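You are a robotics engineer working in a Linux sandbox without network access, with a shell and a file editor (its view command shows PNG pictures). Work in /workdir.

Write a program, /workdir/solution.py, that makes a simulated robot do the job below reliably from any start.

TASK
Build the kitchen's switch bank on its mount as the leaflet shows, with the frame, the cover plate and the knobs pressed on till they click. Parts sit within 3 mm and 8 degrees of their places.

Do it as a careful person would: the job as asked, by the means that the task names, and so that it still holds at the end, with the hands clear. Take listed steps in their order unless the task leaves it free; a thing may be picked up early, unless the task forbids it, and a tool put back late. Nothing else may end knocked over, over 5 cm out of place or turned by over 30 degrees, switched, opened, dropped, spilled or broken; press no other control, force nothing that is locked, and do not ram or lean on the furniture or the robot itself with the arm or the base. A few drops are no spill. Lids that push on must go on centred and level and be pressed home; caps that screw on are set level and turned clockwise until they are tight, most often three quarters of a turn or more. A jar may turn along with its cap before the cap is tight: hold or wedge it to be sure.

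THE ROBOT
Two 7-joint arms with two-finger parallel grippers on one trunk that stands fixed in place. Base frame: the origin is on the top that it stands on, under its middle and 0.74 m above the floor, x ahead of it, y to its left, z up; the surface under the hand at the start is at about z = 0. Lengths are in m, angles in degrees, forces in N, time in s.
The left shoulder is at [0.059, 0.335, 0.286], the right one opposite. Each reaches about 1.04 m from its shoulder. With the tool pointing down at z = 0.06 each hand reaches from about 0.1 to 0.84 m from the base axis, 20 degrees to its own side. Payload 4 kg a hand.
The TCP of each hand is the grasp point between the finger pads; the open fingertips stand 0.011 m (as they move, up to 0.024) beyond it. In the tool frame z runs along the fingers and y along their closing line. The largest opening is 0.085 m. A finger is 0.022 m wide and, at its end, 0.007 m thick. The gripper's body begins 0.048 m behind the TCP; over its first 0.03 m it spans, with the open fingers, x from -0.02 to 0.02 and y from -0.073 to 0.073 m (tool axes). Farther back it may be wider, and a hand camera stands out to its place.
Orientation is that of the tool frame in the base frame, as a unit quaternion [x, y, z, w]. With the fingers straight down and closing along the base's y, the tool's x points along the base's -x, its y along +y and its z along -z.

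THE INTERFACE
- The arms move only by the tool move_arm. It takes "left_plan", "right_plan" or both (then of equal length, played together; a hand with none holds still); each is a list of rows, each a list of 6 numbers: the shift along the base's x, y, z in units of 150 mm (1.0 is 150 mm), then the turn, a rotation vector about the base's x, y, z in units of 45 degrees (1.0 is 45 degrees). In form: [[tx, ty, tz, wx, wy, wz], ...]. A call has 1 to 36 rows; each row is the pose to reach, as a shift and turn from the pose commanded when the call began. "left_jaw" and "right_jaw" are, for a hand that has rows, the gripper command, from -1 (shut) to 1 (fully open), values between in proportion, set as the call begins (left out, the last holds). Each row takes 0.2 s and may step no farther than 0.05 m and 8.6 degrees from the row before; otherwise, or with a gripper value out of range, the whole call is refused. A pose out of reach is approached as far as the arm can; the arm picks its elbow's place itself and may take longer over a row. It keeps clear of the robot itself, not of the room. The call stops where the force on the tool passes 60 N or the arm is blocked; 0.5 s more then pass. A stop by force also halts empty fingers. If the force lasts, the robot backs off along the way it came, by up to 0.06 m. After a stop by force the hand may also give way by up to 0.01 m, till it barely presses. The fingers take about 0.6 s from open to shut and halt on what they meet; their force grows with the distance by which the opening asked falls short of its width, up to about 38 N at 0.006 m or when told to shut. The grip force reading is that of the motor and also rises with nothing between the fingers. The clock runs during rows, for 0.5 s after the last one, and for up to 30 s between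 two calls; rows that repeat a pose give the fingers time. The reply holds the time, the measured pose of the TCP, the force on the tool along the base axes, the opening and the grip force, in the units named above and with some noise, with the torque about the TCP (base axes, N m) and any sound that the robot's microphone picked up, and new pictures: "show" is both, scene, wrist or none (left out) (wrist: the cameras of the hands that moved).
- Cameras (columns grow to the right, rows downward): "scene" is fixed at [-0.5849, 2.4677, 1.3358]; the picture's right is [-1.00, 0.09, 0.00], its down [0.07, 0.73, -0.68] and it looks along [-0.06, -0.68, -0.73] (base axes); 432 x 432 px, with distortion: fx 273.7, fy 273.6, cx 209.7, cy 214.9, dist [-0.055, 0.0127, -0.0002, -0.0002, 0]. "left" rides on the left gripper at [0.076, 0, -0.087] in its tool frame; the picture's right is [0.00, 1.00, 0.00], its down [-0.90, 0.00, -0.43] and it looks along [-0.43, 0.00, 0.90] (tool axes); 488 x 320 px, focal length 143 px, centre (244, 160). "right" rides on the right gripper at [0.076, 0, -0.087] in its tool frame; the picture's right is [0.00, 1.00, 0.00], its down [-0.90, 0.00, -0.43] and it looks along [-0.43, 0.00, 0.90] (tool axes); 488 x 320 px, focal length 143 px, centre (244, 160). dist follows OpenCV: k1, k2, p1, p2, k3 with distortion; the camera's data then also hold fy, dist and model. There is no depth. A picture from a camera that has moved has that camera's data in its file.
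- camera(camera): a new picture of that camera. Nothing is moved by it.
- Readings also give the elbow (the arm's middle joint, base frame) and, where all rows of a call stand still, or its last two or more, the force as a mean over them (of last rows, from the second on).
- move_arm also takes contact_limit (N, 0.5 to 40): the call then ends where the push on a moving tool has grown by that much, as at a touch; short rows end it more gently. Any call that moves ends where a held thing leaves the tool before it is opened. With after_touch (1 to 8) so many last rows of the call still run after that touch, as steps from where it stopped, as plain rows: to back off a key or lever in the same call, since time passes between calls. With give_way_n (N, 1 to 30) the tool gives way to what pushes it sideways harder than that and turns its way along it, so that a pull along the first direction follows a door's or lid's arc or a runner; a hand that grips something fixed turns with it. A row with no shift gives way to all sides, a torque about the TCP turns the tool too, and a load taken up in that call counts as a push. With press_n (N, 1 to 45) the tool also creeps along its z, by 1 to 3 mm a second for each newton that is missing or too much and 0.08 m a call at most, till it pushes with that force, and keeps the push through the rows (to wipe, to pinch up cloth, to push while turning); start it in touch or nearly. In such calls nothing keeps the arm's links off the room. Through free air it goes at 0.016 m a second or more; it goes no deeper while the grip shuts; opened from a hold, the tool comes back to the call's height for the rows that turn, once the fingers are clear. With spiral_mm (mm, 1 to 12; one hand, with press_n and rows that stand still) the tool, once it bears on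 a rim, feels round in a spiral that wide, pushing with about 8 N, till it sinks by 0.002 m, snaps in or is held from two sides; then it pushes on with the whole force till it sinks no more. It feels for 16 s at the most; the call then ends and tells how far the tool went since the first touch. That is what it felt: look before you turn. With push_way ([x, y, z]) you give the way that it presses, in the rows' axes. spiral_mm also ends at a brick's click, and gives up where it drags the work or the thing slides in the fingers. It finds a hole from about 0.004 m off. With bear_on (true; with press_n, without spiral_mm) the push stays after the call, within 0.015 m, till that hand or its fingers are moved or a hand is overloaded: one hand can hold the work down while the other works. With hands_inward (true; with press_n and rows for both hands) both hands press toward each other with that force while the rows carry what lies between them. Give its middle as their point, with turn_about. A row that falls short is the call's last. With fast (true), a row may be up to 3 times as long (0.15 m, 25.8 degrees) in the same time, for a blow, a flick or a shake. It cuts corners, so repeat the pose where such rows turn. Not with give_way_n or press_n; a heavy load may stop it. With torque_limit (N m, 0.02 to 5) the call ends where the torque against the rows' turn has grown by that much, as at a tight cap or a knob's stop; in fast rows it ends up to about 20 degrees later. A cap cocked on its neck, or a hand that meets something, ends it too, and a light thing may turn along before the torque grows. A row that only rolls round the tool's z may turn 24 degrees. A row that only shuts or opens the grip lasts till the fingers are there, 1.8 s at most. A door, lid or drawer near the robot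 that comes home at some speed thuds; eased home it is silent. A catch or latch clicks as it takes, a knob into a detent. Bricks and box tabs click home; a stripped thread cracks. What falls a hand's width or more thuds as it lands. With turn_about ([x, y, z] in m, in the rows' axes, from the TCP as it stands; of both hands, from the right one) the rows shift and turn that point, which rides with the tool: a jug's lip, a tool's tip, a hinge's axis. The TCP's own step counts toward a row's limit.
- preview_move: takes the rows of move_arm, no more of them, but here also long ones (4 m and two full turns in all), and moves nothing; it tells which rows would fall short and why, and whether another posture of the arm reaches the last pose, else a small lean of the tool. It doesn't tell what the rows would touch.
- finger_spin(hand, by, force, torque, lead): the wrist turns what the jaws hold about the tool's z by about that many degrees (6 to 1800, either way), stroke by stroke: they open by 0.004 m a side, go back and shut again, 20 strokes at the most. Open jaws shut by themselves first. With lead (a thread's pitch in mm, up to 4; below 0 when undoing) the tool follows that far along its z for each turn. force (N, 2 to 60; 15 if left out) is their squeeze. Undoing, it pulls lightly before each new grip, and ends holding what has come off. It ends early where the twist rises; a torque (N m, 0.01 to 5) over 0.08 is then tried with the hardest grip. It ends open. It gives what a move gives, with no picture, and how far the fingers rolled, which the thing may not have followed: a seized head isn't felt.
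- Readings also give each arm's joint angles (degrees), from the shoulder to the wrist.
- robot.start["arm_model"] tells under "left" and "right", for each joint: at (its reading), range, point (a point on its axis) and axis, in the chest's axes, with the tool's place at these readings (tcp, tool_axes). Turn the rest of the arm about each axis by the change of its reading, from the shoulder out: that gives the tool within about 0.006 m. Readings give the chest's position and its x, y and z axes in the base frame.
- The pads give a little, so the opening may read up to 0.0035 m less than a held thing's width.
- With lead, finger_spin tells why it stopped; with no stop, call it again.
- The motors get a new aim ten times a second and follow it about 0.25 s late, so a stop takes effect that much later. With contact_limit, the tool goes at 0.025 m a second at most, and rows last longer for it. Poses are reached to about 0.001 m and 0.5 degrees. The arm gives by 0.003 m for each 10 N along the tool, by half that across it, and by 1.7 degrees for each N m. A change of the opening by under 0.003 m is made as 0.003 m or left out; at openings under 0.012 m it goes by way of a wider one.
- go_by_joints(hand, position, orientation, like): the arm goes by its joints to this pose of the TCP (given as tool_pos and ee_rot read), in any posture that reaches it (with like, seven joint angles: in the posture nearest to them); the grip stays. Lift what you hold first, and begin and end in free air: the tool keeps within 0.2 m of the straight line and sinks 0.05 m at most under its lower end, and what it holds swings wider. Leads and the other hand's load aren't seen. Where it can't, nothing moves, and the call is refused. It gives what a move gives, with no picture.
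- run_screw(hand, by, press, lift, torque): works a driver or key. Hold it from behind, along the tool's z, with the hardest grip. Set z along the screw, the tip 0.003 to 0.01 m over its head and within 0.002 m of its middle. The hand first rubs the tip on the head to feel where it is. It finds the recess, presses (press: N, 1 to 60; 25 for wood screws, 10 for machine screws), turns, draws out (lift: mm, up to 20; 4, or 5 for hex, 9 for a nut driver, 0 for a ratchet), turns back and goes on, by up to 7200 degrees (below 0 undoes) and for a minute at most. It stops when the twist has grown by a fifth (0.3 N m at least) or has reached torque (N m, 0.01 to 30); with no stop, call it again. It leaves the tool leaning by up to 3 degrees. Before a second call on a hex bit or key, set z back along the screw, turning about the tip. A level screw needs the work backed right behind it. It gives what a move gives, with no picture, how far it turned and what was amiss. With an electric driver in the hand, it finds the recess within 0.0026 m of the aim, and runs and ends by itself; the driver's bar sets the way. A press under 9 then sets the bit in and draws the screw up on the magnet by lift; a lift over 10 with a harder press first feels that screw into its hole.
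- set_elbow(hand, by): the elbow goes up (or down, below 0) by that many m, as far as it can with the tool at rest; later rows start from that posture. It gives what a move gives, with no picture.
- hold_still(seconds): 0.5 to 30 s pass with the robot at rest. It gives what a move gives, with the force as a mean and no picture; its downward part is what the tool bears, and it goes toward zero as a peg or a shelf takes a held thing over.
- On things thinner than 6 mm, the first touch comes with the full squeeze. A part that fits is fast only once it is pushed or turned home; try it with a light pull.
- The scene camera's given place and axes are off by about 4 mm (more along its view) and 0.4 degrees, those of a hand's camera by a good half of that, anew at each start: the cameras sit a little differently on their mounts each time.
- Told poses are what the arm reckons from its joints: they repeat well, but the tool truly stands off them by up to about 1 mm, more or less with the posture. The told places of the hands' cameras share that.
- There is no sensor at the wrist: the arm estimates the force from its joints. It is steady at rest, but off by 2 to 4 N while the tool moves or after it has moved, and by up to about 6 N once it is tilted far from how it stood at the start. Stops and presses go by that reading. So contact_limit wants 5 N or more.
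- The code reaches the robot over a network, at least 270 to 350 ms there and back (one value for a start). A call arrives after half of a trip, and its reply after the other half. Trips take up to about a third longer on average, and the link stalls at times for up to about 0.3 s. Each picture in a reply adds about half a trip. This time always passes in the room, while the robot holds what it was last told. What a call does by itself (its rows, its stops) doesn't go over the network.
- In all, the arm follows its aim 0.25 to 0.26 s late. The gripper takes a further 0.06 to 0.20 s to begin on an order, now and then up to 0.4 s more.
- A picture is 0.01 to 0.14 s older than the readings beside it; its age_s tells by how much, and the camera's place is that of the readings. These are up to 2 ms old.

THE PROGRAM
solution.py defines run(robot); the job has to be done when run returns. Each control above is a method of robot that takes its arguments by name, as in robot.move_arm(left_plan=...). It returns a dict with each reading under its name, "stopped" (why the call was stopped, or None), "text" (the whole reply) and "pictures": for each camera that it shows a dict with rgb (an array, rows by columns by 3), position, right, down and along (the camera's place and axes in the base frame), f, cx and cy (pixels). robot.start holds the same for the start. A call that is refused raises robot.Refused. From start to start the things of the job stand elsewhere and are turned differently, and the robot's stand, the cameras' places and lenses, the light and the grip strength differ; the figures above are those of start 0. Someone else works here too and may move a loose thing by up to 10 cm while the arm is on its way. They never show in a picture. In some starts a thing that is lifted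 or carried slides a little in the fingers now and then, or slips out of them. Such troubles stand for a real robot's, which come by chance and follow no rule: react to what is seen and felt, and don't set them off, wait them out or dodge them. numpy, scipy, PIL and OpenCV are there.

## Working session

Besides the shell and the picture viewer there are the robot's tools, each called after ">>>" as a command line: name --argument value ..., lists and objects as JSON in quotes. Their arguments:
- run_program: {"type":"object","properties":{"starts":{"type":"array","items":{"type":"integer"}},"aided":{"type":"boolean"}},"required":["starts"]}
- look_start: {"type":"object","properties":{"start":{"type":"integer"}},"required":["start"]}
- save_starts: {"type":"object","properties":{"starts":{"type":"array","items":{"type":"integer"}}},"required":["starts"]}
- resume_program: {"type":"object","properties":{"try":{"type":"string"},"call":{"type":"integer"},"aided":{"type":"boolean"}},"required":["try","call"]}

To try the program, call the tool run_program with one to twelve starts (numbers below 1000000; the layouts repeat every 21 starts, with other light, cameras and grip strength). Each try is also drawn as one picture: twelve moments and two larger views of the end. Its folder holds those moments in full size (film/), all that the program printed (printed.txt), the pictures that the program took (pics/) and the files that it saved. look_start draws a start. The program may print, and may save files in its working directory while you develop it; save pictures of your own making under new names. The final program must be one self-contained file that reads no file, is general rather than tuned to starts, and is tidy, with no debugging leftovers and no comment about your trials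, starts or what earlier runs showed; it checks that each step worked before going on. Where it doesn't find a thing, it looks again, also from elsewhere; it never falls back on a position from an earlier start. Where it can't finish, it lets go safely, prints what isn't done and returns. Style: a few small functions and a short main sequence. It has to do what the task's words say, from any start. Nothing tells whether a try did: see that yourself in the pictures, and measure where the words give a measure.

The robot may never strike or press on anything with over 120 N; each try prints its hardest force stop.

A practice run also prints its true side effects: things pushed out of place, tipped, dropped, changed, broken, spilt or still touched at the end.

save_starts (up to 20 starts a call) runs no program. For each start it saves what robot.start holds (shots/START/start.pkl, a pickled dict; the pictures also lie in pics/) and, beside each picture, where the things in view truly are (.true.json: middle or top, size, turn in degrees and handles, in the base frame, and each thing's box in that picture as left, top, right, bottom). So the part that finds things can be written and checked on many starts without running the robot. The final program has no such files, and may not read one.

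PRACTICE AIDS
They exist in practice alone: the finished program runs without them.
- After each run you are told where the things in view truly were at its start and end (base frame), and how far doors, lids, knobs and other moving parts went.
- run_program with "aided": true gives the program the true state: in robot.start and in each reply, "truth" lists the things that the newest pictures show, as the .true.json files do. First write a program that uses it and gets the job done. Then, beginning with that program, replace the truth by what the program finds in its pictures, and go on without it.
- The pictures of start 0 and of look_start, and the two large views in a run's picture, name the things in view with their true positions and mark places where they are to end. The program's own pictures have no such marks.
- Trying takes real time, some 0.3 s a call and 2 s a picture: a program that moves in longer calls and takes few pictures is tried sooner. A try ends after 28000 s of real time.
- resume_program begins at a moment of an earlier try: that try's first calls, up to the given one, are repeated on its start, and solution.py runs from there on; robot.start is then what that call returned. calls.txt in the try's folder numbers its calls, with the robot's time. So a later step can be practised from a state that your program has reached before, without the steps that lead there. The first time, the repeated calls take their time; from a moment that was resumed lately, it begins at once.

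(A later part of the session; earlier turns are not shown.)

```bash
cd /workdir && cat src/1_shapes.py src/2_arm.py
```

```text
"""Build the kitchen's switch bank: frame, modules, cover plate and knobs, with the left hand and its camera.

Poses are 4 x 4 matrices in the base frame; lengths are in m unless a name or a docstring says mm.
"""
from contextlib import suppress
from dataclasses import dataclass, replace
from functools import lru_cache
from itertools import accumulate, islice, product

import cv2
import numpy as np
from numpy.linalg import inv, norm
from scipy import ndimage
from scipy.optimize import least_squares
from scipy.spatial.transform import Rotation as Rot

MM = 1e-3
PITCH = 26 * MM
DOWN = (0, 0, -1)


class Trouble(Exception):
    """A step did not work."""


# ---------------------------------------------------------------- poses and shapes

def pose(xyz=(0, 0, 0), yaw=0.0, pitch=0.0, roll=0.0):
    return rigid(xyz, Rot.from_euler("ZYX", [yaw, pitch, roll], degrees=True))


def rigid(xyz, rot):
    out = np.tile(np.eye(4), np.shape(xyz)[:-1] + (1, 1))
    out[..., :3, :3], out[..., :3, 3] = rot.as_matrix(), xyz
    return out


def twist(six):
    return rigid(six[:3], Rot.from_rotvec(six[3:]))


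def turn_of(at):
    return Rot.from_matrix(at[..., :3, :3])


def yaw_of(at):
    return np.degrees(np.arctan2(at[1, 0], at[0, 0]))


def moved(at, points):
    return points @ np.swapaxes(at[..., :3, :3], -1, -2) + at[..., None, :3, 3]


def raised(at, by):
    return pose((0, 0, by)) @ at


def apart(a, b):
    return norm(a[:3, 3] - b[:3, 3])


@dataclass
class Box:
    """A box with its edges rounded by a radius."""
    at: np.ndarray
    half: np.ndarray
    radius: float = 0.0

    def put(self, at):
        return Box(at @ self.at, self.half, self.radius)

    def local(self, points):
        return (points - self.at[:3, 3]) @ self.at[:3, :3]

    def distance(self, points):
        d = np.abs(self.local(points)) - self.half
        return norm(np.maximum(d, 0), axis=-1) + np.minimum(d.max(-1), 0) - self.radius

    def hides(self, points, eye, margin):
        start = self.local(points)
        ray = self.local(eye) - start + 1e-12
        half = self.half + self.radius + margin
        a, b = (-half - start) / ray, (half - start) / ray
        return np.minimum(np.maximum(a, b).min(-1), 1) > np.maximum(np.minimum(a, b).max(-1), 0)

    @property
    def corners(self):
        return moved(self.at, self.half * list(product((-1, 1), repeat=3)))

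    def skin(self, step):
        ticks = [np.linspace(-h, h, int(np.ceil(2 * h / step)) + 1) for h in self.half]
        grid = np.array(list(product(*ticks)))
        points = moved(self.at, grid[(np.abs(grid) >= self.half - 1e-9).any(1)])
        return np.c_[points, np.full(len(points), self.radius)]


def block(wide, long, low, high, x=0, y=0, radius=0):
    """A box from sizes in mm."""
    return Box(pose(np.array([x, y, (low + high) / 2]) * MM), np.array([wide, long, high - low]) * MM / 2, radius * MM)


def edge(a, b, face1, face2, smooth=False):
    """Samples of an edge given in mm: point, direction, the normals of its two faces, and if it shows only as a silhouette."""
    a, b = np.array(a, float), np.array(b, float)
    length = norm(b - a)
    count = max(1, round(length / (2.5 if length < 60 else 4)))
    points = a + (np.arange(count)[:, None] + 0.5) / count * (b - a)
    return np.c_[points * MM, np.tile([*(b - a) / length, *face1, *face2, smooth], (count, 1))]


def oblong(wide, long, x=0, y=0):
    return np.array([(-1, -1), (1, -1), (1, 1), (-1, 1)]) * (wide / 2, long / 2) + (x, y)


def ring(radius, x=0, y=0):
    angle = np.linspace(0, 2 * np.pi, 24 if radius > 5 else 10, endpoint=False)
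    return radius / np.cos(np.pi / len(angle)) * np.c_[np.cos(angle), np.sin(angle)] + (x, y)


def mark(outline, z, face=(0, 0, 1)):
    """The edges of a figure on a level face."""
    return np.vstack([edge((*a, z), (*b, z), face, face) for a, b in zip(outline, np.roll(outline, -1, 0))])


def prism(outline, low, high):
    following = np.roll(outline, -1, 0)
    sides = [(b[1] - a[1], a[0] - b[0], 0) / norm(b - a) for a, b in zip(outline, following)]
    edges = []
    for i, (a, b) in enumerate(zip(outline, following)):
        edges += [edge((*a, high), (*b, high), sides[i], (0, 0, 1)), edge((*a, low), (*b, low), sides[i], (0, 0, -1)),
                  edge((*a, low), (*a, high), sides[i], sides[i - 1], len(outline) > 4)]
    return np.vstack(edges)


@dataclass
class Shape:
    """What a kind of thing looks like, with its origin under its middle and its length along y."""
    edges: np.ndarray
    boxes: list


def make_shapes():
    slots = (np.arange(8) - 3.5) * PITCH / MM
    module = [prism(oblong(21.6, 27.6), 1, 23), prism(oblong(23.6, 31.6), 22.5, 31)]
    module_boxes = [block(21.6, 27.6, 0, 23), block(24, 32, 23, 31)]
    knob_boxes = [block(19.4, 8, 0, 13.5), block(8, 19.4, 0, 13.5), block(14.8, 14.8, 0, 13.5)]
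    cover_holes = [oblong(25.3, 19.4, y=y) for y in slots[:4]] + [ring(3.8, y=y) for y in slots[4:]]
    switch = Shape(np.vstack(module + [mark(oblong(18, 24), 32), mark(oblong(16, 22), 38)]), module_boxes + [block(16, 22, 31, 37.5)])
    return {
        "mount": Shape(np.vstack([mark(oblong(104, 292), 40), mark(oblong(38, 214), 40),
                                  edge((-52, 132, 40), (52, 132, 40), (0, 0, 1), (0, 0, 1))]
                                 + [mark(ring(3.2, x, y), 40) for x in (-41, 41) for y in (-134, 122)]),
                       [block(104, 292, 0, 40), block(14, 24, 8, 26, y=156), block(4, 4, 40, 50, y=114), block(4, 4, 40, 50, y=-114)]),
        "frame": Shape(np.vstack([mark(oblong(48, 244), 8)] + [mark(oblong(29, 23, y=y), 8) for y in slots]
                                 + [mark(ring(3.4, y=y), 8) for y in (-114, 114)]),
                       [block(9.5, 244, 0, 8, x=x) for x in (-19.25, 19.25)] + [block(48, 19.5, 0, 8, y=y) for y in (-112.25, 112.25)]),
        "cover": Shape(np.vstack([prism(oblong(57, 253), 0, 21)] + [mark(hole, 21) for hole in cover_holes]), [block(57, 253, 0, 21)]),
        "upset cover": Shape(np.vstack([prism(oblong(57, 253), 0, 21)] + [mark(hole, 18.5, DOWN) for hole in cover_holes]),
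                             [block(57, 253, 18.5, 21)] + [block(3, 253, 0, 21, x=x) for x in (-27, 27)]),
        "leaflet": Shape(np.vstack([edge((0, -210, 1), (0, 210, 1), (0, 0, 1), (0, 0, 1))]
                                   + [edge((0, y, 0), (87, y, 120), (0, 0, 1), (0, 0, 1)) for y in (-210, 210)]),
                         [block(long, 436, -100, 0, x=330 - long / 2, radius=radius).put(pose(pitch=-54)) for long, radius in ((330, 0), (210, 20))]),
        "dimmer": Shape(np.vstack(module + [prism(ring(2.8), 31, 42)]), module_boxes + [block(4.4, 4.4, 31, 44)]),
        "white": switch, "red": switch, "orange": switch,
        "knob": Shape(mark(ring(10.2), 13.5), knob_boxes),
        "upset knob": Shape(prism(ring(10.2), 0, 13.5), knob_boxes),
        "lump": Shape(np.zeros((0, 13)), [block(42, 18, 0, 22), block(18, 42, 0, 22), block(32, 32, 0, 22)]),
        "long lump": Shape(np.zeros((0, 13)), [block(52, 248, 0, 22)]),
    }


SHAPES = make_shapes()
MODULES = ("dimmer", "white", "red", "orange")
LONG_PARTS = ("cover", "frame")
LUMPS = ("lump", "long lump")
RESTS = {"upright": {}, "flat": {"pitch": 87}, "edgeways": {"roll": 84}, "head down": {"roll": 180}}


@dataclass(eq=False)
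class Thing:
    """A thing, its pose and the way it rests; a lump is a dropped part whose pose isn't made out."""
    kind: str
    at: np.ndarray
    rest: str = "upright"

    def put(self, at):
        return replace(self, at=at @ self.at)

    @property
    def shape(self):
        return self.upset and SHAPES.get("upset " + self.kind) or SHAPES[self.kind]

    @property
    def boxes(self):
        return [box.put(self.at) for box in self.shape.boxes]

    @property
    def corners(self):
        return np.vstack([box.corners for box in self.boxes])

    @property
    def middle(self):
        return np.average([box.at[:3, 3] for box in self.boxes], 0, [box.half.prod() for box in self.boxes])

    @property
    def upset(self):
        return self.rest != "upright" or self.kind in LUMPS

    @property
    def long(self):
        return self.kind in (*LONG_PARTS, "long lump")

    @property
    def footing(self):
        """The level pose under its middle."""
        return self.at @ inv(resting(self.kind, self.rest).at)


@lru_cache
def resting(kind, rest):
    """A part as it rests on the table with its middle over the origin; head down, a dimmer tilts and the frame looks the same."""
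    turn = {("dimmer", "head down"): {"roll": 139}, ("frame", "head down"): {}}.get((kind, rest), RESTS[rest])
    thing = Thing(kind, pose(**turn), rest)
    low, high = thing.corners.min(0), thing.corners.max(0)
    return thing.put(pose(-np.r_[(low + high)[:2] / 2, low[2]])) if turn else thing


def boxes_of(things):
    """The room that things take up, with the frame's windows closed."""
    return [box for thing in things for box in ([block(48, 244, 0, 8).put(thing.at)] if thing.kind == "frame" else thing.boxes)]


def fingertip(opening):
    """How far the fingertips stand beyond the TCP."""
    return np.sqrt(0.0575 ** 2 - (opening / 2 - 0.0057) ** 2) - 0.033


def hand_boxes(opening):
    """The fingers with their links, the palm, the camera and the wrist, in the tool frame."""
    def link(a, b, wide):
        (y, z), (dy, dz) = np.add(a, b) / 2, np.subtract(b, a)
        return Box(pose((0, y * MM, z * MM), roll=np.degrees(np.arctan2(dz, dy))), np.array([wide / 2, np.hypot(dy, dz) / 2 + 4, 6]) * MM)

    h, tip = opening / 2 / MM, fingertip(opening) / MM
    inner, outer = (h + 7.5, tip - 45), (h + 25.5, tip - 51)
    finger = [block(22, 7.5, tip - 38, tip, y=h + 3.75), block(16, 6, tip - 40, tip - 7, y=h + 10.5),
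              link(inner, outer, 27), link((13, -77), inner, 37), link(outer, (61, -62 - h * 0.6), 22)]
    return finger + [box.put(pose(yaw=180)) for box in finger] + [
        block(30, 70, -105, -51), block(22, 32, -126, -87, x=-46), block(32, 34, -118, -85, x=81),
        block(42, 92, -166, -134, x=56), block(0, 0, -200, -125, radius=39), block(0, 0, -315, -200, radius=48)]


@lru_cache
def hand_points(opening_mm):
    return np.vstack([box.skin(0.012 if box.half.min() < 0.01 else 0.02) for box in hand_boxes(opening_mm * MM)])


def gaps(tools, points, obstacles):
    """For each pose of the tool and each obstacle, the least gap to the tool's points (x, y, z, radius)."""
    world = moved(np.asarray(tools), points[:, :3])
    low, high = world.min((0, 1)) - 0.12, world.max((0, 1)) + 0.12
    gap = np.full((len(world), len(obstacles)), 0.05)
    for i, box in enumerate(obstacles):
        if (np.abs(box.at[:3, 3] - (low + high) / 2) < (high - low) / 2 + np.abs(box.at[:3, :3]) @ box.half).all():
            gap[:, i] = (box.distance(world) - points[:, 3]).min(1)
    return gap


# ---------------------------------------------------------------- the left arm

SHOULDER = np.array([0.06, 0.33, 0.286])
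UPPER_ARM, FOREARM, WRIST = 0.4208, 0.3143, 0.3096
SIDESTEPS = 0.0118, -0.0128
JOINT_END = np.array([175, 126, 175, 145, 175, 117, 175])
MAST = block(0, 0, 0, 800, radius=28).put(pose((0, 0, 0.1), pitch=-17))
ROBOT_BOXES = [block(0, 0, 0, 230, 60, 330, 53), block(0, 0, 230, 300, 60, 330, 66), block(0, 0, 0, 30, radius=51), block(154, 66, 65, 122), MAST]
TABLE = block(3000, 3000, -100, 0)
THINNEST = 10 * MM


def tool_pose(xyz, yaw, lean):
    """Fingers down, closing on a level line; the wrist leans toward yaw, which tips the camera over the work."""
    return pose(xyz, yaw, 180 + lean)


def skeleton(joints):
    """The elbow, the wrist and the tool's pose for each row of joint angles."""
    q = np.atleast_2d(joints) * [-1, 1, 1, 1, 1, 1, 1] + [0, 0, 0, 0, 0, 0, 180]
    upper = Rot.from_euler("ZYZ", q[:, :3], degrees=True)
    lower = upper * Rot.from_euler("y", q[:, 3:4], degrees=True)
    tool = lower * Rot.from_euler("ZYZ", q[:, 4:], degrees=True)
    elbow = SHOULDER + Rot.from_euler("z", q[:, :1], degrees=True).apply([0, SIDESTEPS[0], 0]) + upper.apply([0, SIDESTEPS[1], UPPER_ARM])
    wrist = elbow + lower.apply([0, 0, FOREARM])
    return elbow, wrist, rigid(wrist + tool.apply([0, 0, WRIST]), tool)


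def forward(joints):
    return skeleton(joints)[2]


def forearm_gap(elbow, wrist):
    """How much room the forearm has toward the mast and toward the right arm's side."""
    return np.minimum(MAST.distance(np.linspace(elbow, wrist, 8)).min(0) - 0.05, wrist[..., 1] + 0.23)


def wrist_of(tool):
    return tool[:3, 3] - WRIST * tool[:3, 2] - SHOULDER


def in_reach(tool):
    return 0.251 < norm(wrist_of(tool)) < 0.715


def postures(tool):
    """Joint angles with the elbow up that reach this pose but for the links' sidesteps, and how awkward each set is."""
    if not in_reach(tool):
        return np.zeros((0, 7)), np.zeros(0)
    wrist = wrist_of(tool)
    span = norm(wrist)
    elbow = np.arccos((span ** 2 - UPPER_ARM ** 2 - FOREARM ** 2) / (2 * UPPER_ARM * FOREARM))
    rise = np.arccos((span ** 2 + UPPER_ARM ** 2 - FOREARM ** 2) / (2 * UPPER_ARM * span))
    swivel = np.radians(np.arange(-50, 51, 10))
    upper = (Rot.from_rotvec(swivel[:, None] * wrist / span)
             * Rot.from_euler("ZY", [np.arctan2(wrist[1], wrist[0]), np.arccos(wrist[2] / span) - rise + 1e-5]))
    hand = (upper * Rot.from_euler("y", elbow)).inv() * turn_of(tool) * Rot.from_euler("z", np.pi)
    q = np.degrees(np.c_[upper.as_euler("ZYZ") * [-1, 1, 1], np.full(len(swivel), elbow), hand.as_euler("ZYZ")])
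    room = np.delete(JOINT_END - np.abs(q), 3, 1)
    fold = (span - 0.2433) / MM - 10 * np.sin(np.radians(q[:, 2]))
    cramped = np.c_[35 - room, 28 - q[:, 5], 4 * (9 - fold)].clip(0)
    behind_mast = max(0, -90 - np.degrees(np.arctan2(wrist[1], wrist[0])))
    cost = (swivel / 0.7) ** 2 + (cramped ** 2).sum(1) / 150 + (behind_mast / 15) ** 2
    usable = (room.min(1) > 8) & (fold > 2) & (forearm_gap(SHOULDER + upper.apply([0, 0, UPPER_ARM]), SHOULDER + wrist) > 0.02)
    return q[usable], cost[usable]


def posture_for(tool, near, weight=1 / 60):
    """The best posture for this pose, coming from the posture near, and its cost."""
    q, cost = postures(tool)
    if not len(q):
        return None, np.inf
    cost = cost + weight * norm(q - near, axis=1)
    return q[cost.argmin()], cost.min()


def refined(q, tool):
    """The joint angles next to q that reach the pose exactly."""
    return least_squares(lambda x: np.r_[(forward(x)[0] - tool).ravel() / MM, (x - q) / 10], q).x


def joint_line(a, b):
    return np.linspace(a, b, int(np.abs(b - a).max() / 3) + 3)


def legs(a, b):
    """Split a move by the joints till each piece is short and stays near the straight line."""
    path = forward(joint_line(a, b))[:, :3, 3]
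    off = path - np.linspace(path[0], path[-1], len(path))
    if norm(off, axis=1).max() < 0.12 and path[:, 2].min() > path[[0, -1], 2].min() - 0.03 and np.abs(b - a).max() < 160:
        return [b]
    return legs(a, (a + b) / 2) + legs((a + b) / 2, b)


class Hand:
    """The left hand: where it is, where it was told to be, and what it holds."""

    def __init__(self, robot):
        self.robot = robot
        self.load = None
        self.clicks = self.pops = 0
        self.camera_error = np.zeros(6)
        self.note(robot.start)
        self.aim = self.at

    def note(self, reply):
        self.reply = reply
        self.at = rigid(reply["left_tool_pos"], Rot.from_quat(reply["left_ee_rot"]))
        self.joints = np.array(reply["left_joint angles"])
        self.opening = reply["left_grip_width"]
        self.clicks += "snap" in str(reply.get("heard"))
        self.pops += "pop" in str(reply.get("heard"))

    def move(self, *targets, opening=None, step=0.03, rest=0, **options):
        """Go straight through these poses; tells whether the move ran to its end."""
        rows, last = [], np.zeros(6)
        for target in targets:
            row = np.r_[target[:3, 3] - self.aim[:3, 3], (turn_of(target) * turn_of(self.aim).inv()).as_rotvec(degrees=True)]
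            count = int(max(norm((row - last)[:3]) / step, norm((row - last)[3:]) / 7)) + 1
            rows += np.linspace(last, row, count + 1)[1:].tolist()
            last = row
        rows = np.array(rows + rows[-1:] * rest) / [0.15, 0.15, 0.15, 45, 45, 45]
        if opening is not None:
            options["left_jaw"] = float(np.clip(opening / 0.0425 - 1, -1, 1))
        self.note(self.robot.move_arm(left_plan=rows.tolist(), **options))
        done = not self.reply["stopped"] and "out of reach" not in self.reply["text"]
        self.aim = targets[-1] if done and "press_n" not in options else self.at
        return done

    def feel(self, *targets, limit):
        """Go through these poses till the hand meets a force, which counts when it repeats; tells whether the hand arrived."""
        stop = None
        while not self.move(*targets, contact_limit=limit) and (stop is None or apart(self.at, stop) > 1.5 * MM):
            stop, targets = self.at, targets[-1:]
        return apart(self.at, targets[-1]) < 3 * MM

    def grip(self, opening):
        self.move(self.aim, opening=opening, rest=3)

    def points(self):
        held = [box.skin(0.015) for box in self.load.boxes] if self.load else []
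        return np.vstack([hand_points(round(self.opening / MM))] + held)

    def route(self, goal, obstacles):
        """A way by the joints to the posture goal that keeps clear of the obstacles, or None: chains grow from both ends till they meet."""
        def room(joints):
            elbow, wrist, tools = skeleton(joints)
            return np.c_[gaps(tools, points, obstacles), forearm_gap(elbow, wrist)]

        def clear(a, b):
            line = joint_line(a, b)
            needed = np.minimum((at_ends + (0.4 * norm(line[:, None] - ends, axis=2)[..., None] - 2) * MM).min(1), 15 * MM)
            return all((room(line[part]) > needed[part]).all() for part in ([len(line) // 2], slice(None)))

        def tightened(chain):
            if len(chain) < 2:
                return []
            reach = next(i for i in range(len(chain) - 1, 0, -1) if i == 1 or clear(chain[0], chain[i]))
            return legs(chain[0], chain[reach]) + tightened(chain[reach:])

        points, ends = self.points(), np.array([self.joints, goal])
        at_ends = room(ends)
        if clear(self.joints, goal):
            return legs(self.joints, goal)
        chains, dice = ([[self.joints]], [[goal]]), np.random.default_rng(0)
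        for count in range(1500):
            own, other = chains[count % 2], chains[1 - count % 2]
            chain, stray = own[dice.integers(len(own))], min(1, 0.1 + count / 80)
            at = forward(chain[-1])[0]
            shift, turn = dice.normal((0, 0, 0.02), stray * np.array([0.08, 0.08, 0.04])), dice.normal(0, stray * np.array([6, 6, 30]))
            via = posture_for(rigid(at[:3, 3] + shift, Rot.from_rotvec(turn, degrees=True) * turn_of(at)), chain[-1], 1 / 5)[0]
            if via is not None and clear(chain[-1], via):
                own.append(chain + [via])
                nearest = min(other, key=lambda far: norm(far[-1] - via))
                if clear(via, nearest[-1]):
                    return tightened((own[-1] + nearest[::-1])[::-1 if count % 2 else 1])
        return None

    def travel(self, target, obstacles, goal=None):
        """Go to a pose in free air by the joints."""
        goal = posture_for(target, self.joints)[0] if goal is None else goal
        route = goal is not None and self.route(refined(goal, target), obstacles)
        if not route:
            raise Trouble("no clear way for the arm")
        for q, at in zip(route, [*forward(route)[:-1], target]):
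            if not self.go_by_joints(at, q):
                self.move(raised(self.at, 0.03))
                self.check_load()
                raise Trouble("the arm was stopped on its way")

    def go_by_joints(self, at, q):
        """Go to a pose in the posture q, and where that is refused, follow the same way by rows; tells whether the hand arrived."""
        try:
            self.note(self.robot.go_by_joints(hand="left", position=at[:3, 3].tolist(),
                                              orientation=turn_of(at).as_quat().tolist(), like=q.tolist()))
        except self.robot.Refused:
            vias = forward(np.linspace(self.joints, q, int(np.abs(q - self.joints).max() / 20) + 2))[1:-1]
            return all(self.move(via) for via in [*vias, at]) and apart(self.at, at) < 5 * MM
        self.aim = self.at if self.reply["stopped"] else at
        return not self.reply["stopped"]

    def check_load(self):
        if self.load and self.opening < THINNEST:
            self.load = None
            raise Trouble("it slipped out of the fingers")

    def look(self, earlier=None):
        self.move(self.aim, show="wrist")
        return View(self, earlier)


def park_right_arm(robot):
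    start = np.array(robot.start["right_tool_pos"])
    rows = np.vstack([np.linspace(start, [start[0], start[1], 0.38], 6), np.linspace([start[0], start[1], 0.38], [0.36, -0.42, 0.38], 16)])
    robot.move_arm(right_plan=np.c_[(rows - start) / 0.15, np.zeros((len(rows), 3))].tolist())
```

```bash
cd /workdir && cat src/3_vision.py src/4_find.py
```

```text
# ---------------------------------------------------------------- seeing

def tint(rgb):
    """Green over red and green over blue, as logarithms."""
    return np.log((rgb[..., 1:2] + 4) / (rgb[..., ::2] + 4))


class View:
    """The hand camera's newest picture, with the pose of the hand and what has changed since an earlier view from there."""

    def __init__(self, hand, earlier):
        picture = hand.reply["pictures"]["left"]
        self.rgb = cv2.GaussianBlur(picture["rgb"].astype(np.float32), (0, 0), 0.6)
        self.told = rigid(picture["position"], Rot.from_matrix(np.c_[picture["right"], picture["down"], picture["along"]]))
        self.tint = tint(cv2.GaussianBlur(self.rgb, (0, 0), 0.6))
        self.f, self.centre = picture["f"], np.array([picture["cx"], picture["cy"]]) - 0.5
        self.tool, self.joints = hand.at, hand.joints
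        self.hand = [box.put(hand.at) for box in hand_boxes(hand.opening)[:11]]
        self.correct(hand.camera_error)
        self.changed = self.differences(earlier) if earlier else None

    def correct(self, camera_error):
        self.camera = self.told @ twist(camera_error)
        self.eye = self.camera[:3, 3]

    def project(self, points):
        local = (points - self.eye) @ self.camera[:3, :3]
        return self.centre + self.f * local[..., :2] / np.maximum(local[..., 2:], 1e-3)

    def on_level(self, pixels, z):
        rays = np.c_[(pixels - self.centre) / self.f, np.ones(len(pixels))] @ self.camera[:3, :3].T
        return self.eye + rays * (z - self.eye[2]) / np.minimum(rays[:, 2:], -0.05)

    def sample(self, pixels, image=None):
        grid = pixels.reshape(len(pixels), -1, 2).astype(np.float32)
        values = cv2.remap(self.rgb if image is None else image, grid, None, cv2.INTER_LINEAR, borderMode=cv2.BORDER_REPLICATE)
        return values.reshape(pixels.shape[:-1] + values.shape[2:])

    def sees(self, points, blockers=()):
        seen = (np.abs(self.project(points) - self.centre) < self.centre - 3).all(-1)
        for boxes, margin in ((self.hand, 0.0012), (blockers, -0.0002)):
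            for box in boxes:
                seen[seen] = ~box.hides(points[seen], self.eye, margin)
        return seen

    def differences(self, earlier):
        pixels = np.indices(self.rgb.shape[:2])[::-1].reshape(2, -1).T
        then = earlier.sample(earlier.project(self.on_level(pixels, 0.03)).reshape(*self.rgb.shape[:2], 2))
        ratio = cv2.GaussianBlur(np.log((self.rgb + 15) / (then + 15)), (0, 0), 0.8)
        changed = np.float32(norm(ratio - np.median(ratio, (0, 1)), axis=2) > 0.15)
        return cv2.morphologyEx(changed, cv2.MORPH_CLOSE, np.ones((3, 3), np.uint8))

    def outline(self, things, blockers=()):
        """The samples of the things' edges that this picture shows: points and directions."""
        shown = []
        for thing in things:
            edges = thing.shape.edges
            to_eye = moved(inv(thing.at), self.eye[None]) - edges[:, :3]
            one, two = (to_eye * edges[:, 6:9]).sum(1) > 0, (to_eye * edges[:, 9:12]).sum(1) > 0
            edges = edges[np.where(edges[:, 12] > 0, one != two, one | two)]
            shown.append(np.c_[moved(thing.at, edges[:, :3]), edges[:, 3:6] @ thing.at[:3, :3].T])
        shown = np.vstack(shown)
        return shown[self.sees(shown[:, :3], [*boxes_of(things), *blockers])]

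    def across(self, edges, shift=np.eye(4)):
        """The pixels of these samples, and the directions along and across their edges."""
        pixels = self.project(moved(shift, edges[:, :3]))
        along = self.project(moved(shift, edges[:, :3] + MM * edges[:, 3:])) - pixels
        along /= norm(along, axis=-1, keepdims=True) + 1e-9
        return pixels, along, along[..., ::-1] * (-1, 1)

    def contrast(self, edges, shifts):
        """For each shift, how many of the samples then lie on an edge of the picture that runs their way."""
        pixels, along, normal = self.across(edges, shifts)
        light = self.sample(pixels).mean(-1) + 25
        step, drift = (norm(self.sample(pixels + 0.7 * way) - self.sample(pixels - 0.7 * way), axis=-1) / light for way in (normal, along))
        return ((step - drift) / (step + drift + 0.12)).sum(1)

    def snap(self, edges, reach):
        """Find the picture's edge within reach pixels of each sample: samples, found pixels, normals and weights."""
        if not len(edges):
            return np.zeros((0, 3)), np.zeros((0, 2)), np.zeros((0, 2)), np.zeros(0)
        pixels, along, normal = self.across(edges)
        steps = np.arange(-reach - 1, reach + 1.01, 0.25)
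        line = pixels[:, None] + steps[:, None] * normal[:, None]
        profile = sum(self.sample(line + side * along[:, None]) for side in (-0.8, 0, 0.8)) / 3
        slope, steps = norm(profile[:, 6:] - profile[:, :-6], axis=2), steps[4:-4]
        before, here, after = slope[:, :-2], slope[:, 1:-1], slope[:, 2:]
        merit = np.sqrt(here) * np.exp(-(steps / reach) ** 2) * ((here >= before) & (here > after))
        pick = np.arange(len(edges)), merit.argmax(1)
        shift = steps[pick[1]] + 0.125 * (before - after)[pick] / np.minimum((before + after - 2 * here)[pick], -1e-6)
        weight = (merit[pick] > 0) * np.clip((here[pick] - 3) / 12, 0, 1)
        return edges[:, :3], pixels + np.clip(shift, -reach, reach)[:, None] * normal, normal, weight


def misfit(view, shift, snapped):
    points, found, normal, _ = snapped
    return ((view.project(moved(shift, points)) - found) * normal).sum(-1)


ON_TABLE = (10, 10, 0.1, 0.05, 0.05, 15)


def fit(views, things, freedom=ON_TABLE, blockers=(), pivot=None, reaches=(4, 3, 2, 1.5, 1.5)):
    """Lay the edges of things on those of the pictures; freedom is how far they may be off, in mm and degrees of the pivot's axes.

    Gives the shift that takes them there, and the share of the edges in view that were found.
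    """
    pivot = things[0].at if pivot is None else pivot
    sigma = np.r_[np.multiply(freedom[:3], MM), np.radians(freedom[3:])]

    def shift(six):
        return pivot @ twist(six) @ inv(pivot)

    six = np.zeros(6)
    for reach in reaches:
        back, now = inv(shift(six)), [thing.put(shift(six)) for thing in things]
        snaps = [view.snap(view.outline(now, blockers), reach) for view in views]
        strength = np.concatenate([snapped[3] for snapped in snaps])
        if len(strength) < 12:
            return np.eye(4), 0.0
        for _ in range(3):
            trials = np.array([shift(six + nudge) @ back for nudge in np.eye(7, 6, -1) * 1e-5])
            errors = np.hstack([misfit(view, trials, snapped) for view, snapped in zip(views, snaps)])
            slope = (errors[1:] - errors[0]) / 1e-5
            weighted = slope * strength / (1 + (errors[0] / (0.3 * reach)) ** 2)
            six -= np.linalg.solve(weighted @ slope.T + np.diag(sigma ** -2), weighted @ errors[0] + six / sigma ** 2)
    return shift(six), float(np.mean(strength * np.exp(-(errors[0] / 0.8) ** 2)))


def refit(views, thing, freedom=ON_TABLE, blockers=(), **options):
    shift, share = fit(views, [thing], freedom, blockers, **options)
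    return thing.put(shift), share


def search(views, thing, spans, blockers=(), pivot=None):
    """Try every shift of a grid; spans gives its values in mm and degrees for each of the pivot's axes. Gives the thing and its score."""
    pivot = thing.at if pivot is None else pivot
    six = np.array(list(product(*spans)), float)
    shifts = pivot @ rigid(six[:, :3] * MM, Rot.from_rotvec(six[:, 3:], degrees=True)) @ inv(pivot)
    total, count = np.zeros(len(shifts)), 5
    for view in views:
        edges, weight = view.outline([thing], blockers), min(1, (0.3 / apart(view.camera, thing.at)) ** 3)
        if len(edges):
            total, count = total + weight * view.contrast(edges, shifts), count + weight * len(edges)
    return thing.put(shifts[total.argmax()]), total.max() / count


def span(reach, step):
    return np.arange(-(reach // step), reach // step + 1) * step


def blobs(mask, least):
    count, labels, stats, _ = cv2.connectedComponentsWithStats(mask.astype(np.uint8))
    return [np.argwhere(labels == i) for i in range(1, count) if stats[i, cv2.CC_STAT_AREA] >= least]


def bounds(points):
    """Middle, width, length and yaw of the least oblong round the points, with its length along its own y."""
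    middle, (a, b), yaw = cv2.minAreaRect(np.float32(points[:, :2]))
    return np.array(middle), min(a, b), max(a, b), yaw if a < b else yaw + 90


def find_mount(views):
    """The mount, by the blue strip at its end."""
    best, best_share = None, 0.4
    for view in views:
        red, green, blue = np.moveaxis(view.rgb, 2, 0)
        for blob in blobs((blue > 1.5 * red + 8) & (blue > 1.25 * green + 5), 30):
            middle, wide, long, yaw = bounds(view.on_level(blob[:, ::-1], 0.04))
            if 0.085 < long < 0.125 and wide < 0.03 and norm(middle) < 1 and (best is None or abs(norm(middle - best[:2, 3]) - 0.139) > 0.02):
                for side in (90, -90):
                    guess = Thing("mount", pose((*middle, 0), yaw + side) @ pose((0, -0.139, 0)))
                    mount, share = refit(views, guess, (10, 10, 4, 1, 1, 10), reaches=(6, 5, 4, 3, 2, 2))
                    if share > best_share:
                        best, best_share = mount.at, share
    return best


def calibrate(views, mount):
    """Solve for the camera's true seat on the hand and for the mount, from views with the hand turned different ways."""
    sigma = np.r_[[3 * MM] * 3, [0.007] * 3, 1, 1, 0.3 * MM, 1] / 8
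    values = np.r_[np.zeros(6), mount[:2, 3], 0, yaw_of(mount)]
    prior = values.copy()

    def apply(x):
        for view in views:
            view.correct(x[:6])
        return pose(x[6:9], x[9])

    def errors(x):
        shift = apply(x) @ inv(at)
        return np.concatenate([misfit(view, shift, snapped) * snapped[3] for view, snapped in zip(views, snaps)])

    for reach in (6, 4, 3, 2, 1.5):
        at = apply(values)
        snaps = [view.snap(view.outline([Thing("mount", at)], ROBOT_BOXES), reach) for view in views]
        values = least_squares(lambda x: np.r_[np.arcsinh(errors(x) * 4 / reach) * reach / 4, (x - prior) / sigma / 8], values,
                               x_scale="jac", max_nfev=8).x
    return values[:6], apply(values)



# ---------------------------------------------------------------- finding the loose things

CELL = 2 * MM
FAMILIES = {  # looks; heights and yaws of the search in the chart; further turns and reach (mm, degrees) in the pictures; least merit
    "leaflet": ([("leaflet", "upright")], [0.006], span(12, 2), [0], (4, 40), 2, 1.2),
    "cover": ([("cover", "upright"), ("cover", "head down")], [0.018, 0.005], span(90, 3), [0, 180], (4, 4), 2, 1.6),
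    "frame": ([("frame", "upright")], [0.005], span(90, 3), [0], (4, 4), 2, 1.3),
    "module": ([("white", "upright"), ("dimmer", "upright")], [0.028], range(0, 180, 30), [0, 45, 90, 135], (4, 4), 20, 1.3),
    "knob": ([("knob", "upright")], [0.011], [0], [0], (4, 4), 0, 1.25)}


def family_of(thing):
    return "module" if thing.kind in MODULES else thing.kind


def grid(low, high, z):
    return np.stack(np.meshgrid(np.arange(low[0], high[0], CELL), np.arange(low[1], high[1], CELL), z, indexing="ij"), -1)[:, :, 0]


def depth_in(boxes, points):
    return np.min([box.distance(points) for box in boxes], 0)


def lump(cloud):
    """A stand-in for the part that a cloud of points belongs to."""
    middle, _, long, yaw = bounds(cloud)
    kind, at = "lump", pose(cloud.mean(0))
    if long > 0.15:
        (x, y, z), middle = np.polyfit(moved(inv(pose((*middle, 0), yaw)), cloud)[:, 1], cloud, 1)
        kind, at = "long lump", pose(middle, np.degrees(np.arctan2(-x, y)), roll=np.degrees(np.arctan(z)))
    return Thing(kind, raised(at, max(np.percentile(moved(inv(at), cloud)[:, 2], 5) - 0.01, -at[2, 3])))


def distinct(rated):
    """Pairs of merit and thing, the best first, without the worse ones at the same place."""
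    kept = []
    for merit, thing in sorted(rated, key=lambda pair: -pair[0]):
        if all(apart(thing.footing, other.footing) > 0.018 for _, other in kept):
            kept.append((merit, thing))
    return kept


def table_tint(views, mount):
    points = grid(mount[:2, 3] - (0.2, 0.3), mount[:2, 3] + (0.2, 0.3), 0)[::5, ::5].reshape(-1, 3)
    seen = [view.sample(view.project(points), view.tint)[view.sees(points, Thing("mount", mount).boxes + ROBOT_BOXES)] for view in views]
    return np.median(np.vstack(seen), 0)


class Chart:
    """What is left of the space over the bench when every ray that meets the green top is carved away."""

    def __init__(self, views, mount):
        self.views, self.green = views, table_tint(views, mount)
        self.floor = grid(mount[:2, 3] - (0.34, 0.46), mount[:2, 3] + (0.42, 0.42), 0)
        self.bare = []
        for view in views:
            off = self.green - view.tint
            bare = np.clip(1 - np.maximum(off @ (0.55, 0.83) / 0.16, np.abs(off @ (0.83, -0.55)) / 0.2 - 0.8), 0, 1)
            pixels = np.argwhere(bare > 0)
            bare[tuple(pixels[~view.sees(view.on_level(pixels[:, ::-1], 0), ROBOT_BOXES)].T)] = 0
            self.bare.append(bare.astype(np.float32))

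    def solid(self, z, step=1):
        points = self.floor[::step, ::step] + (0, 0, z)
        free = [view.sample(view.project(points), bare) * np.clip((0.75 - norm(points - view.eye, axis=2)) / 0.3, 0, 1)
                for view, bare in zip(self.views, self.bare)]
        return np.float32(np.clip(1.25 - 1.5 * np.max(free, 0), 0, 1))

    def guesses(self, thing, z, yaws, taken, count):
        """The places on the table where the thing, turned by one of the yaws, best fills the slice at height z."""
        solid, size = self.solid(z), round(np.abs(thing.shape.edges[:, :3]).max() / CELL + 12) * CELL
        patch, scores = grid((-size, -size), (size + MM, size + MM), z), []
        for yaw in yaws:
            depth = depth_in(thing.put(pose(yaw=yaw)).boxes, patch)
            inside, round_it = depth < -0.4 * MM, (depth > 2 * MM) & (depth < 8 * MM)
            scores.append(cv2.filter2D(solid, -1, np.float32(2 * inside / inside.sum() - round_it / round_it.sum())) - 1)
        score, best_yaw = np.max(scores, 0), np.argmax(scores, 0)
        score[depth_in(taken, self.floor + (0, 0, 4 * MM)) < 6 * MM] = 0
        for _ in range(count):
            cell = np.unravel_index(score.argmax(), score.shape)
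            if score[cell] > 0.1:
                yield thing.put(pose(self.floor[cell], yaws[best_yaw[cell]])), score[cell]
            score[norm(self.floor - self.floor[cell], axis=2) < 0.02] = 0

    def find(self, family, taken, count):
        """The count best things of a family, by how well they fill the chart and fit the edges, each with its merit over the least."""
        looks, heights, yaws, flips, reach, turn, least = FAMILIES[family]
        guesses = (guess for z in heights for guess in self.guesses(resting(*looks[0]), z, yaws, taken, count + 5))
        rated = []
        while sum(merit > least + 0.5 for merit, _ in distinct(rated)) < count and (pair := next(guesses, None)):
            guess, fill = pair
            tries = [locate(self.views, resting(*look).put(guess.at @ pose(yaw=flip)), taken, reach, turn) for look in looks for flip in flips]
            thing, score = max(tries, key=lambda found: found[1])
            rated.append((fill + 2 * score + self.silhouette(thing), thing))
            SC(family, thing, fill, score, tries)
        D(family, np.array([m for m, _ in distinct(rated)]))
        return [(merit - least, thing) for merit, thing in distinct(rated)[:count]]

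    def likeliest(self, kind, taken, sources):
        """The best guess of where a small part of this kind may lie on its side, having come from near one of the sources, or None."""
        def merit(pair):
            return pair[1] + self.silhouette(pair[0]) - (min(apart(pair[0].at, source.at) for source in sources) / 0.3) ** 2

        return max(self.guesses(resting(kind, "flat"), 0.015, range(0, 180, 45), taken, 16), key=merit, default=[None])[0]

    def lumps(self, known, supports, handled):
        """Clouds of points that rest on a support, are not carved away, and have changed in most views or lie in the handled boxes."""
        views = [view for view in self.views if view.changed is not None]
        if not views:
            return []
        heights = np.arange(3 * MM, 0.095, 2 * CELL)
        points = np.array([self.floor[::2, ::2] + (0, 0, z) for z in heights])
        changed = np.array([[view.sample(view.project(level), view.changed) for level in points] for view in views])
        solid = np.array([self.solid(z, 2) > 0.5 for z in heights])
        new = solid & (changed.sum(0) > 1.5)
        weights = np.array([view.sees(points[new], known) / norm(points[new] - view.eye, axis=1) ** 3 for view in views])
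        new[new] = ((weights * changed[:, new]).sum(0) > 0.8 * weights.sum(0)) & (np.count_nonzero(weights, 0) > 1)
        new[solid] |= depth_in(handled + [TABLE], points[solid]) < 0
        new[new] = depth_in(known, points[new]) > 2 * MM
        new = ndimage.binary_opening(new, np.ones((2, 2, 2)))
        labels, count = ndimage.label(ndimage.binary_dilation(new, iterations=2))
        clouds = sorted((points[new & (labels == i + 1)] for i in range(count)), key=len, reverse=True)
        D('clouds', [(len(c), *np.round(c.mean(0) * 1e3).astype(int).tolist()) for c in clouds[:8]])
        return [cloud for cloud in clouds if len(cloud) > 25 and depth_in(supports + [TABLE], cloud).min() < 0.017][:4]

    def silhouette(self, thing):
        """How well the thing covers what is not bare table, with bare table round it."""
        total, weights = 0, 1e-6
        for view, bare in zip(self.views, self.bare):
            inside, weight = np.zeros(bare.shape, np.uint8), apart(view.camera, thing.at) ** -2
            for box in thing.boxes:
                cv2.fillConvexPoly(inside, cv2.convexHull(np.int32(view.project(box.corners) * 8)), 1, shift=3)
            if inside.sum() > 20 and view.sees(thing.corners).mean() > 0.7:
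                round_it = cv2.dilate(inside, np.ones((7, 7), np.uint8)) > inside
                total, weights = total + weight * (bare[round_it].mean() / 2 - bare[inside > 0].mean()), weights + weight
        return total / weights

    def recognise(self, spot, kinds, blockers):
        """The small part of one of these kinds that rests on the table at this spot, whichever way up, or None."""
        ways = [(kind, rest, yaw) for kind, rest, yaw in product(kinds, RESTS, range(0, 360, 45))
                if (kind in MODULES and (yaw < 180 or rest != "upright")) or (rest, yaw) == ("upright", 0) or (rest == "flat" and yaw < 180)]
        guesses = [resting(kind, rest).put(pose(yaw=yaw)) for kind, rest, yaw in ways]
        tries = [locate(self.views, guess.put(pose((spot - guess.middle) * (1, 1, 0))), blockers, (7, 7), 20) for guess in guesses]
        merits = [score + self.silhouette(thing) - 0.1 * (thing.kind == "knob" and not thing.upset) for thing, score in tries]
        thing = tries[np.argmax(merits)][0]
        D('ways', ' '.join('%s/%s %.2f' % (*key, max(s for (t, _), s in zip(tries, merits) if (t.kind, t.rest) == key)) for key in dict.fromkeys(way[:2] for way in ways)))
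        if thing.kind == "knob":
            other = resting("knob", "flat" if thing.upset else "head down").put(thing.footing @ pose(yaw=180))
            D('plain', plainness(thing, self.views, blockers), plainness(other, self.views, blockers))
            thing = max(thing, other, key=lambda knob: plainness(knob, self.views, blockers))
        return thing if max(merits) > 0.35 else None

    def named(self, module, blockers):
        """Tell the switches apart by the colour of the rocker."""
        if module.kind != "white" or module.upset:
            return module
        top = moved(module.at, np.array(list(product((-3, 0, 3), (-5, 0, 5), [38]))) * MM)
        seen = [view.sample(view.project(top), view.tint)[view.sees(top, blockers)] for view in self.views if apart(view.camera, module.at) < 0.45]
        reddish, bluish = self.green - np.median(np.vstack([*seen, self.green]), 0)
        module.kind = "orange" if bluish < -0.2 else "red" if reddish > 0.26 else "white"
        return module

    def clutter(self, known):
        """All that is neither bare table nor within the blur round the known boxes."""
        taken = (self.solid(4 * MM) > 0.6) & (depth_in(known, self.floor + (0, 0, 4 * MM)) > 0.03)
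        taken = cv2.morphologyEx(np.uint8(taken), cv2.MORPH_OPEN, np.ones((3, 3), np.uint8))
        return Clutter(pose(self.floor.mean((0, 1))), np.r_[np.array(taken.shape) * CELL / 2, 0.085],
                       room=cv2.distanceTransform(1 - taken, cv2.DIST_L2, 5) * CELL)


@dataclass
class Clutter(Box):
    """Things of unknown shape, taken to be as high as the box; room tells how far each cell is from them."""
    room: np.ndarray = None

    def distance(self, points):
        cells = ((self.local(points) + self.half)[..., :2] / CELL).astype(int).clip(0, np.array(self.room.shape) - 1)
        return np.maximum(self.room[cells[..., 0], cells[..., 1]], super().distance(points))


def locate(views, thing, blockers, reach, turn):
    """Search near a thing that rests on the table, then fit it. Gives the thing and its score."""
    views = [view for view in views if apart(view.camera, thing.at) < 0.6]
    step = 1 if thing.kind in ("frame", "cover", "leaflet") else 5
    turns = span(0 if thing.kind == "knob" and thing.rest != "flat" else turn, step)
    thing, _ = search(views, thing, [span(reach[0], 1.3), span(reach[1], 1.3), [0], [0], [0], turns], blockers, thing.footing)
    thing, _ = refit(views, thing, (2, 2, 0.01, 0.01, 0.01, step if len(turns) > 1 else 0.01), blockers, pivot=thing.footing, reaches=(2, 1.5, 1.5))
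    return search(views, thing, [[0]] * 6, blockers)


def plainness(knob, views, blockers):
    """How like the rest of a knob's top its middle looks; the hole of its underside would be dark or glint."""
    spots = moved(knob.at, np.c_[np.vstack([(0, 0), ring(7)]), np.full(25, 13.5)] * MM)
    lights = [view.sample(view.project(spots)).mean(1) + 10 for view in views
              if (view.eye - spots[0]) @ knob.at[:3, 2] > 0.3 * norm(view.eye - spots[0]) and view.sees(spots, blockers).mean() > 0.8]
    return np.median([-abs(np.log(light[0] / np.median(light[1:]))) for light in lights] or [-0.3])
```

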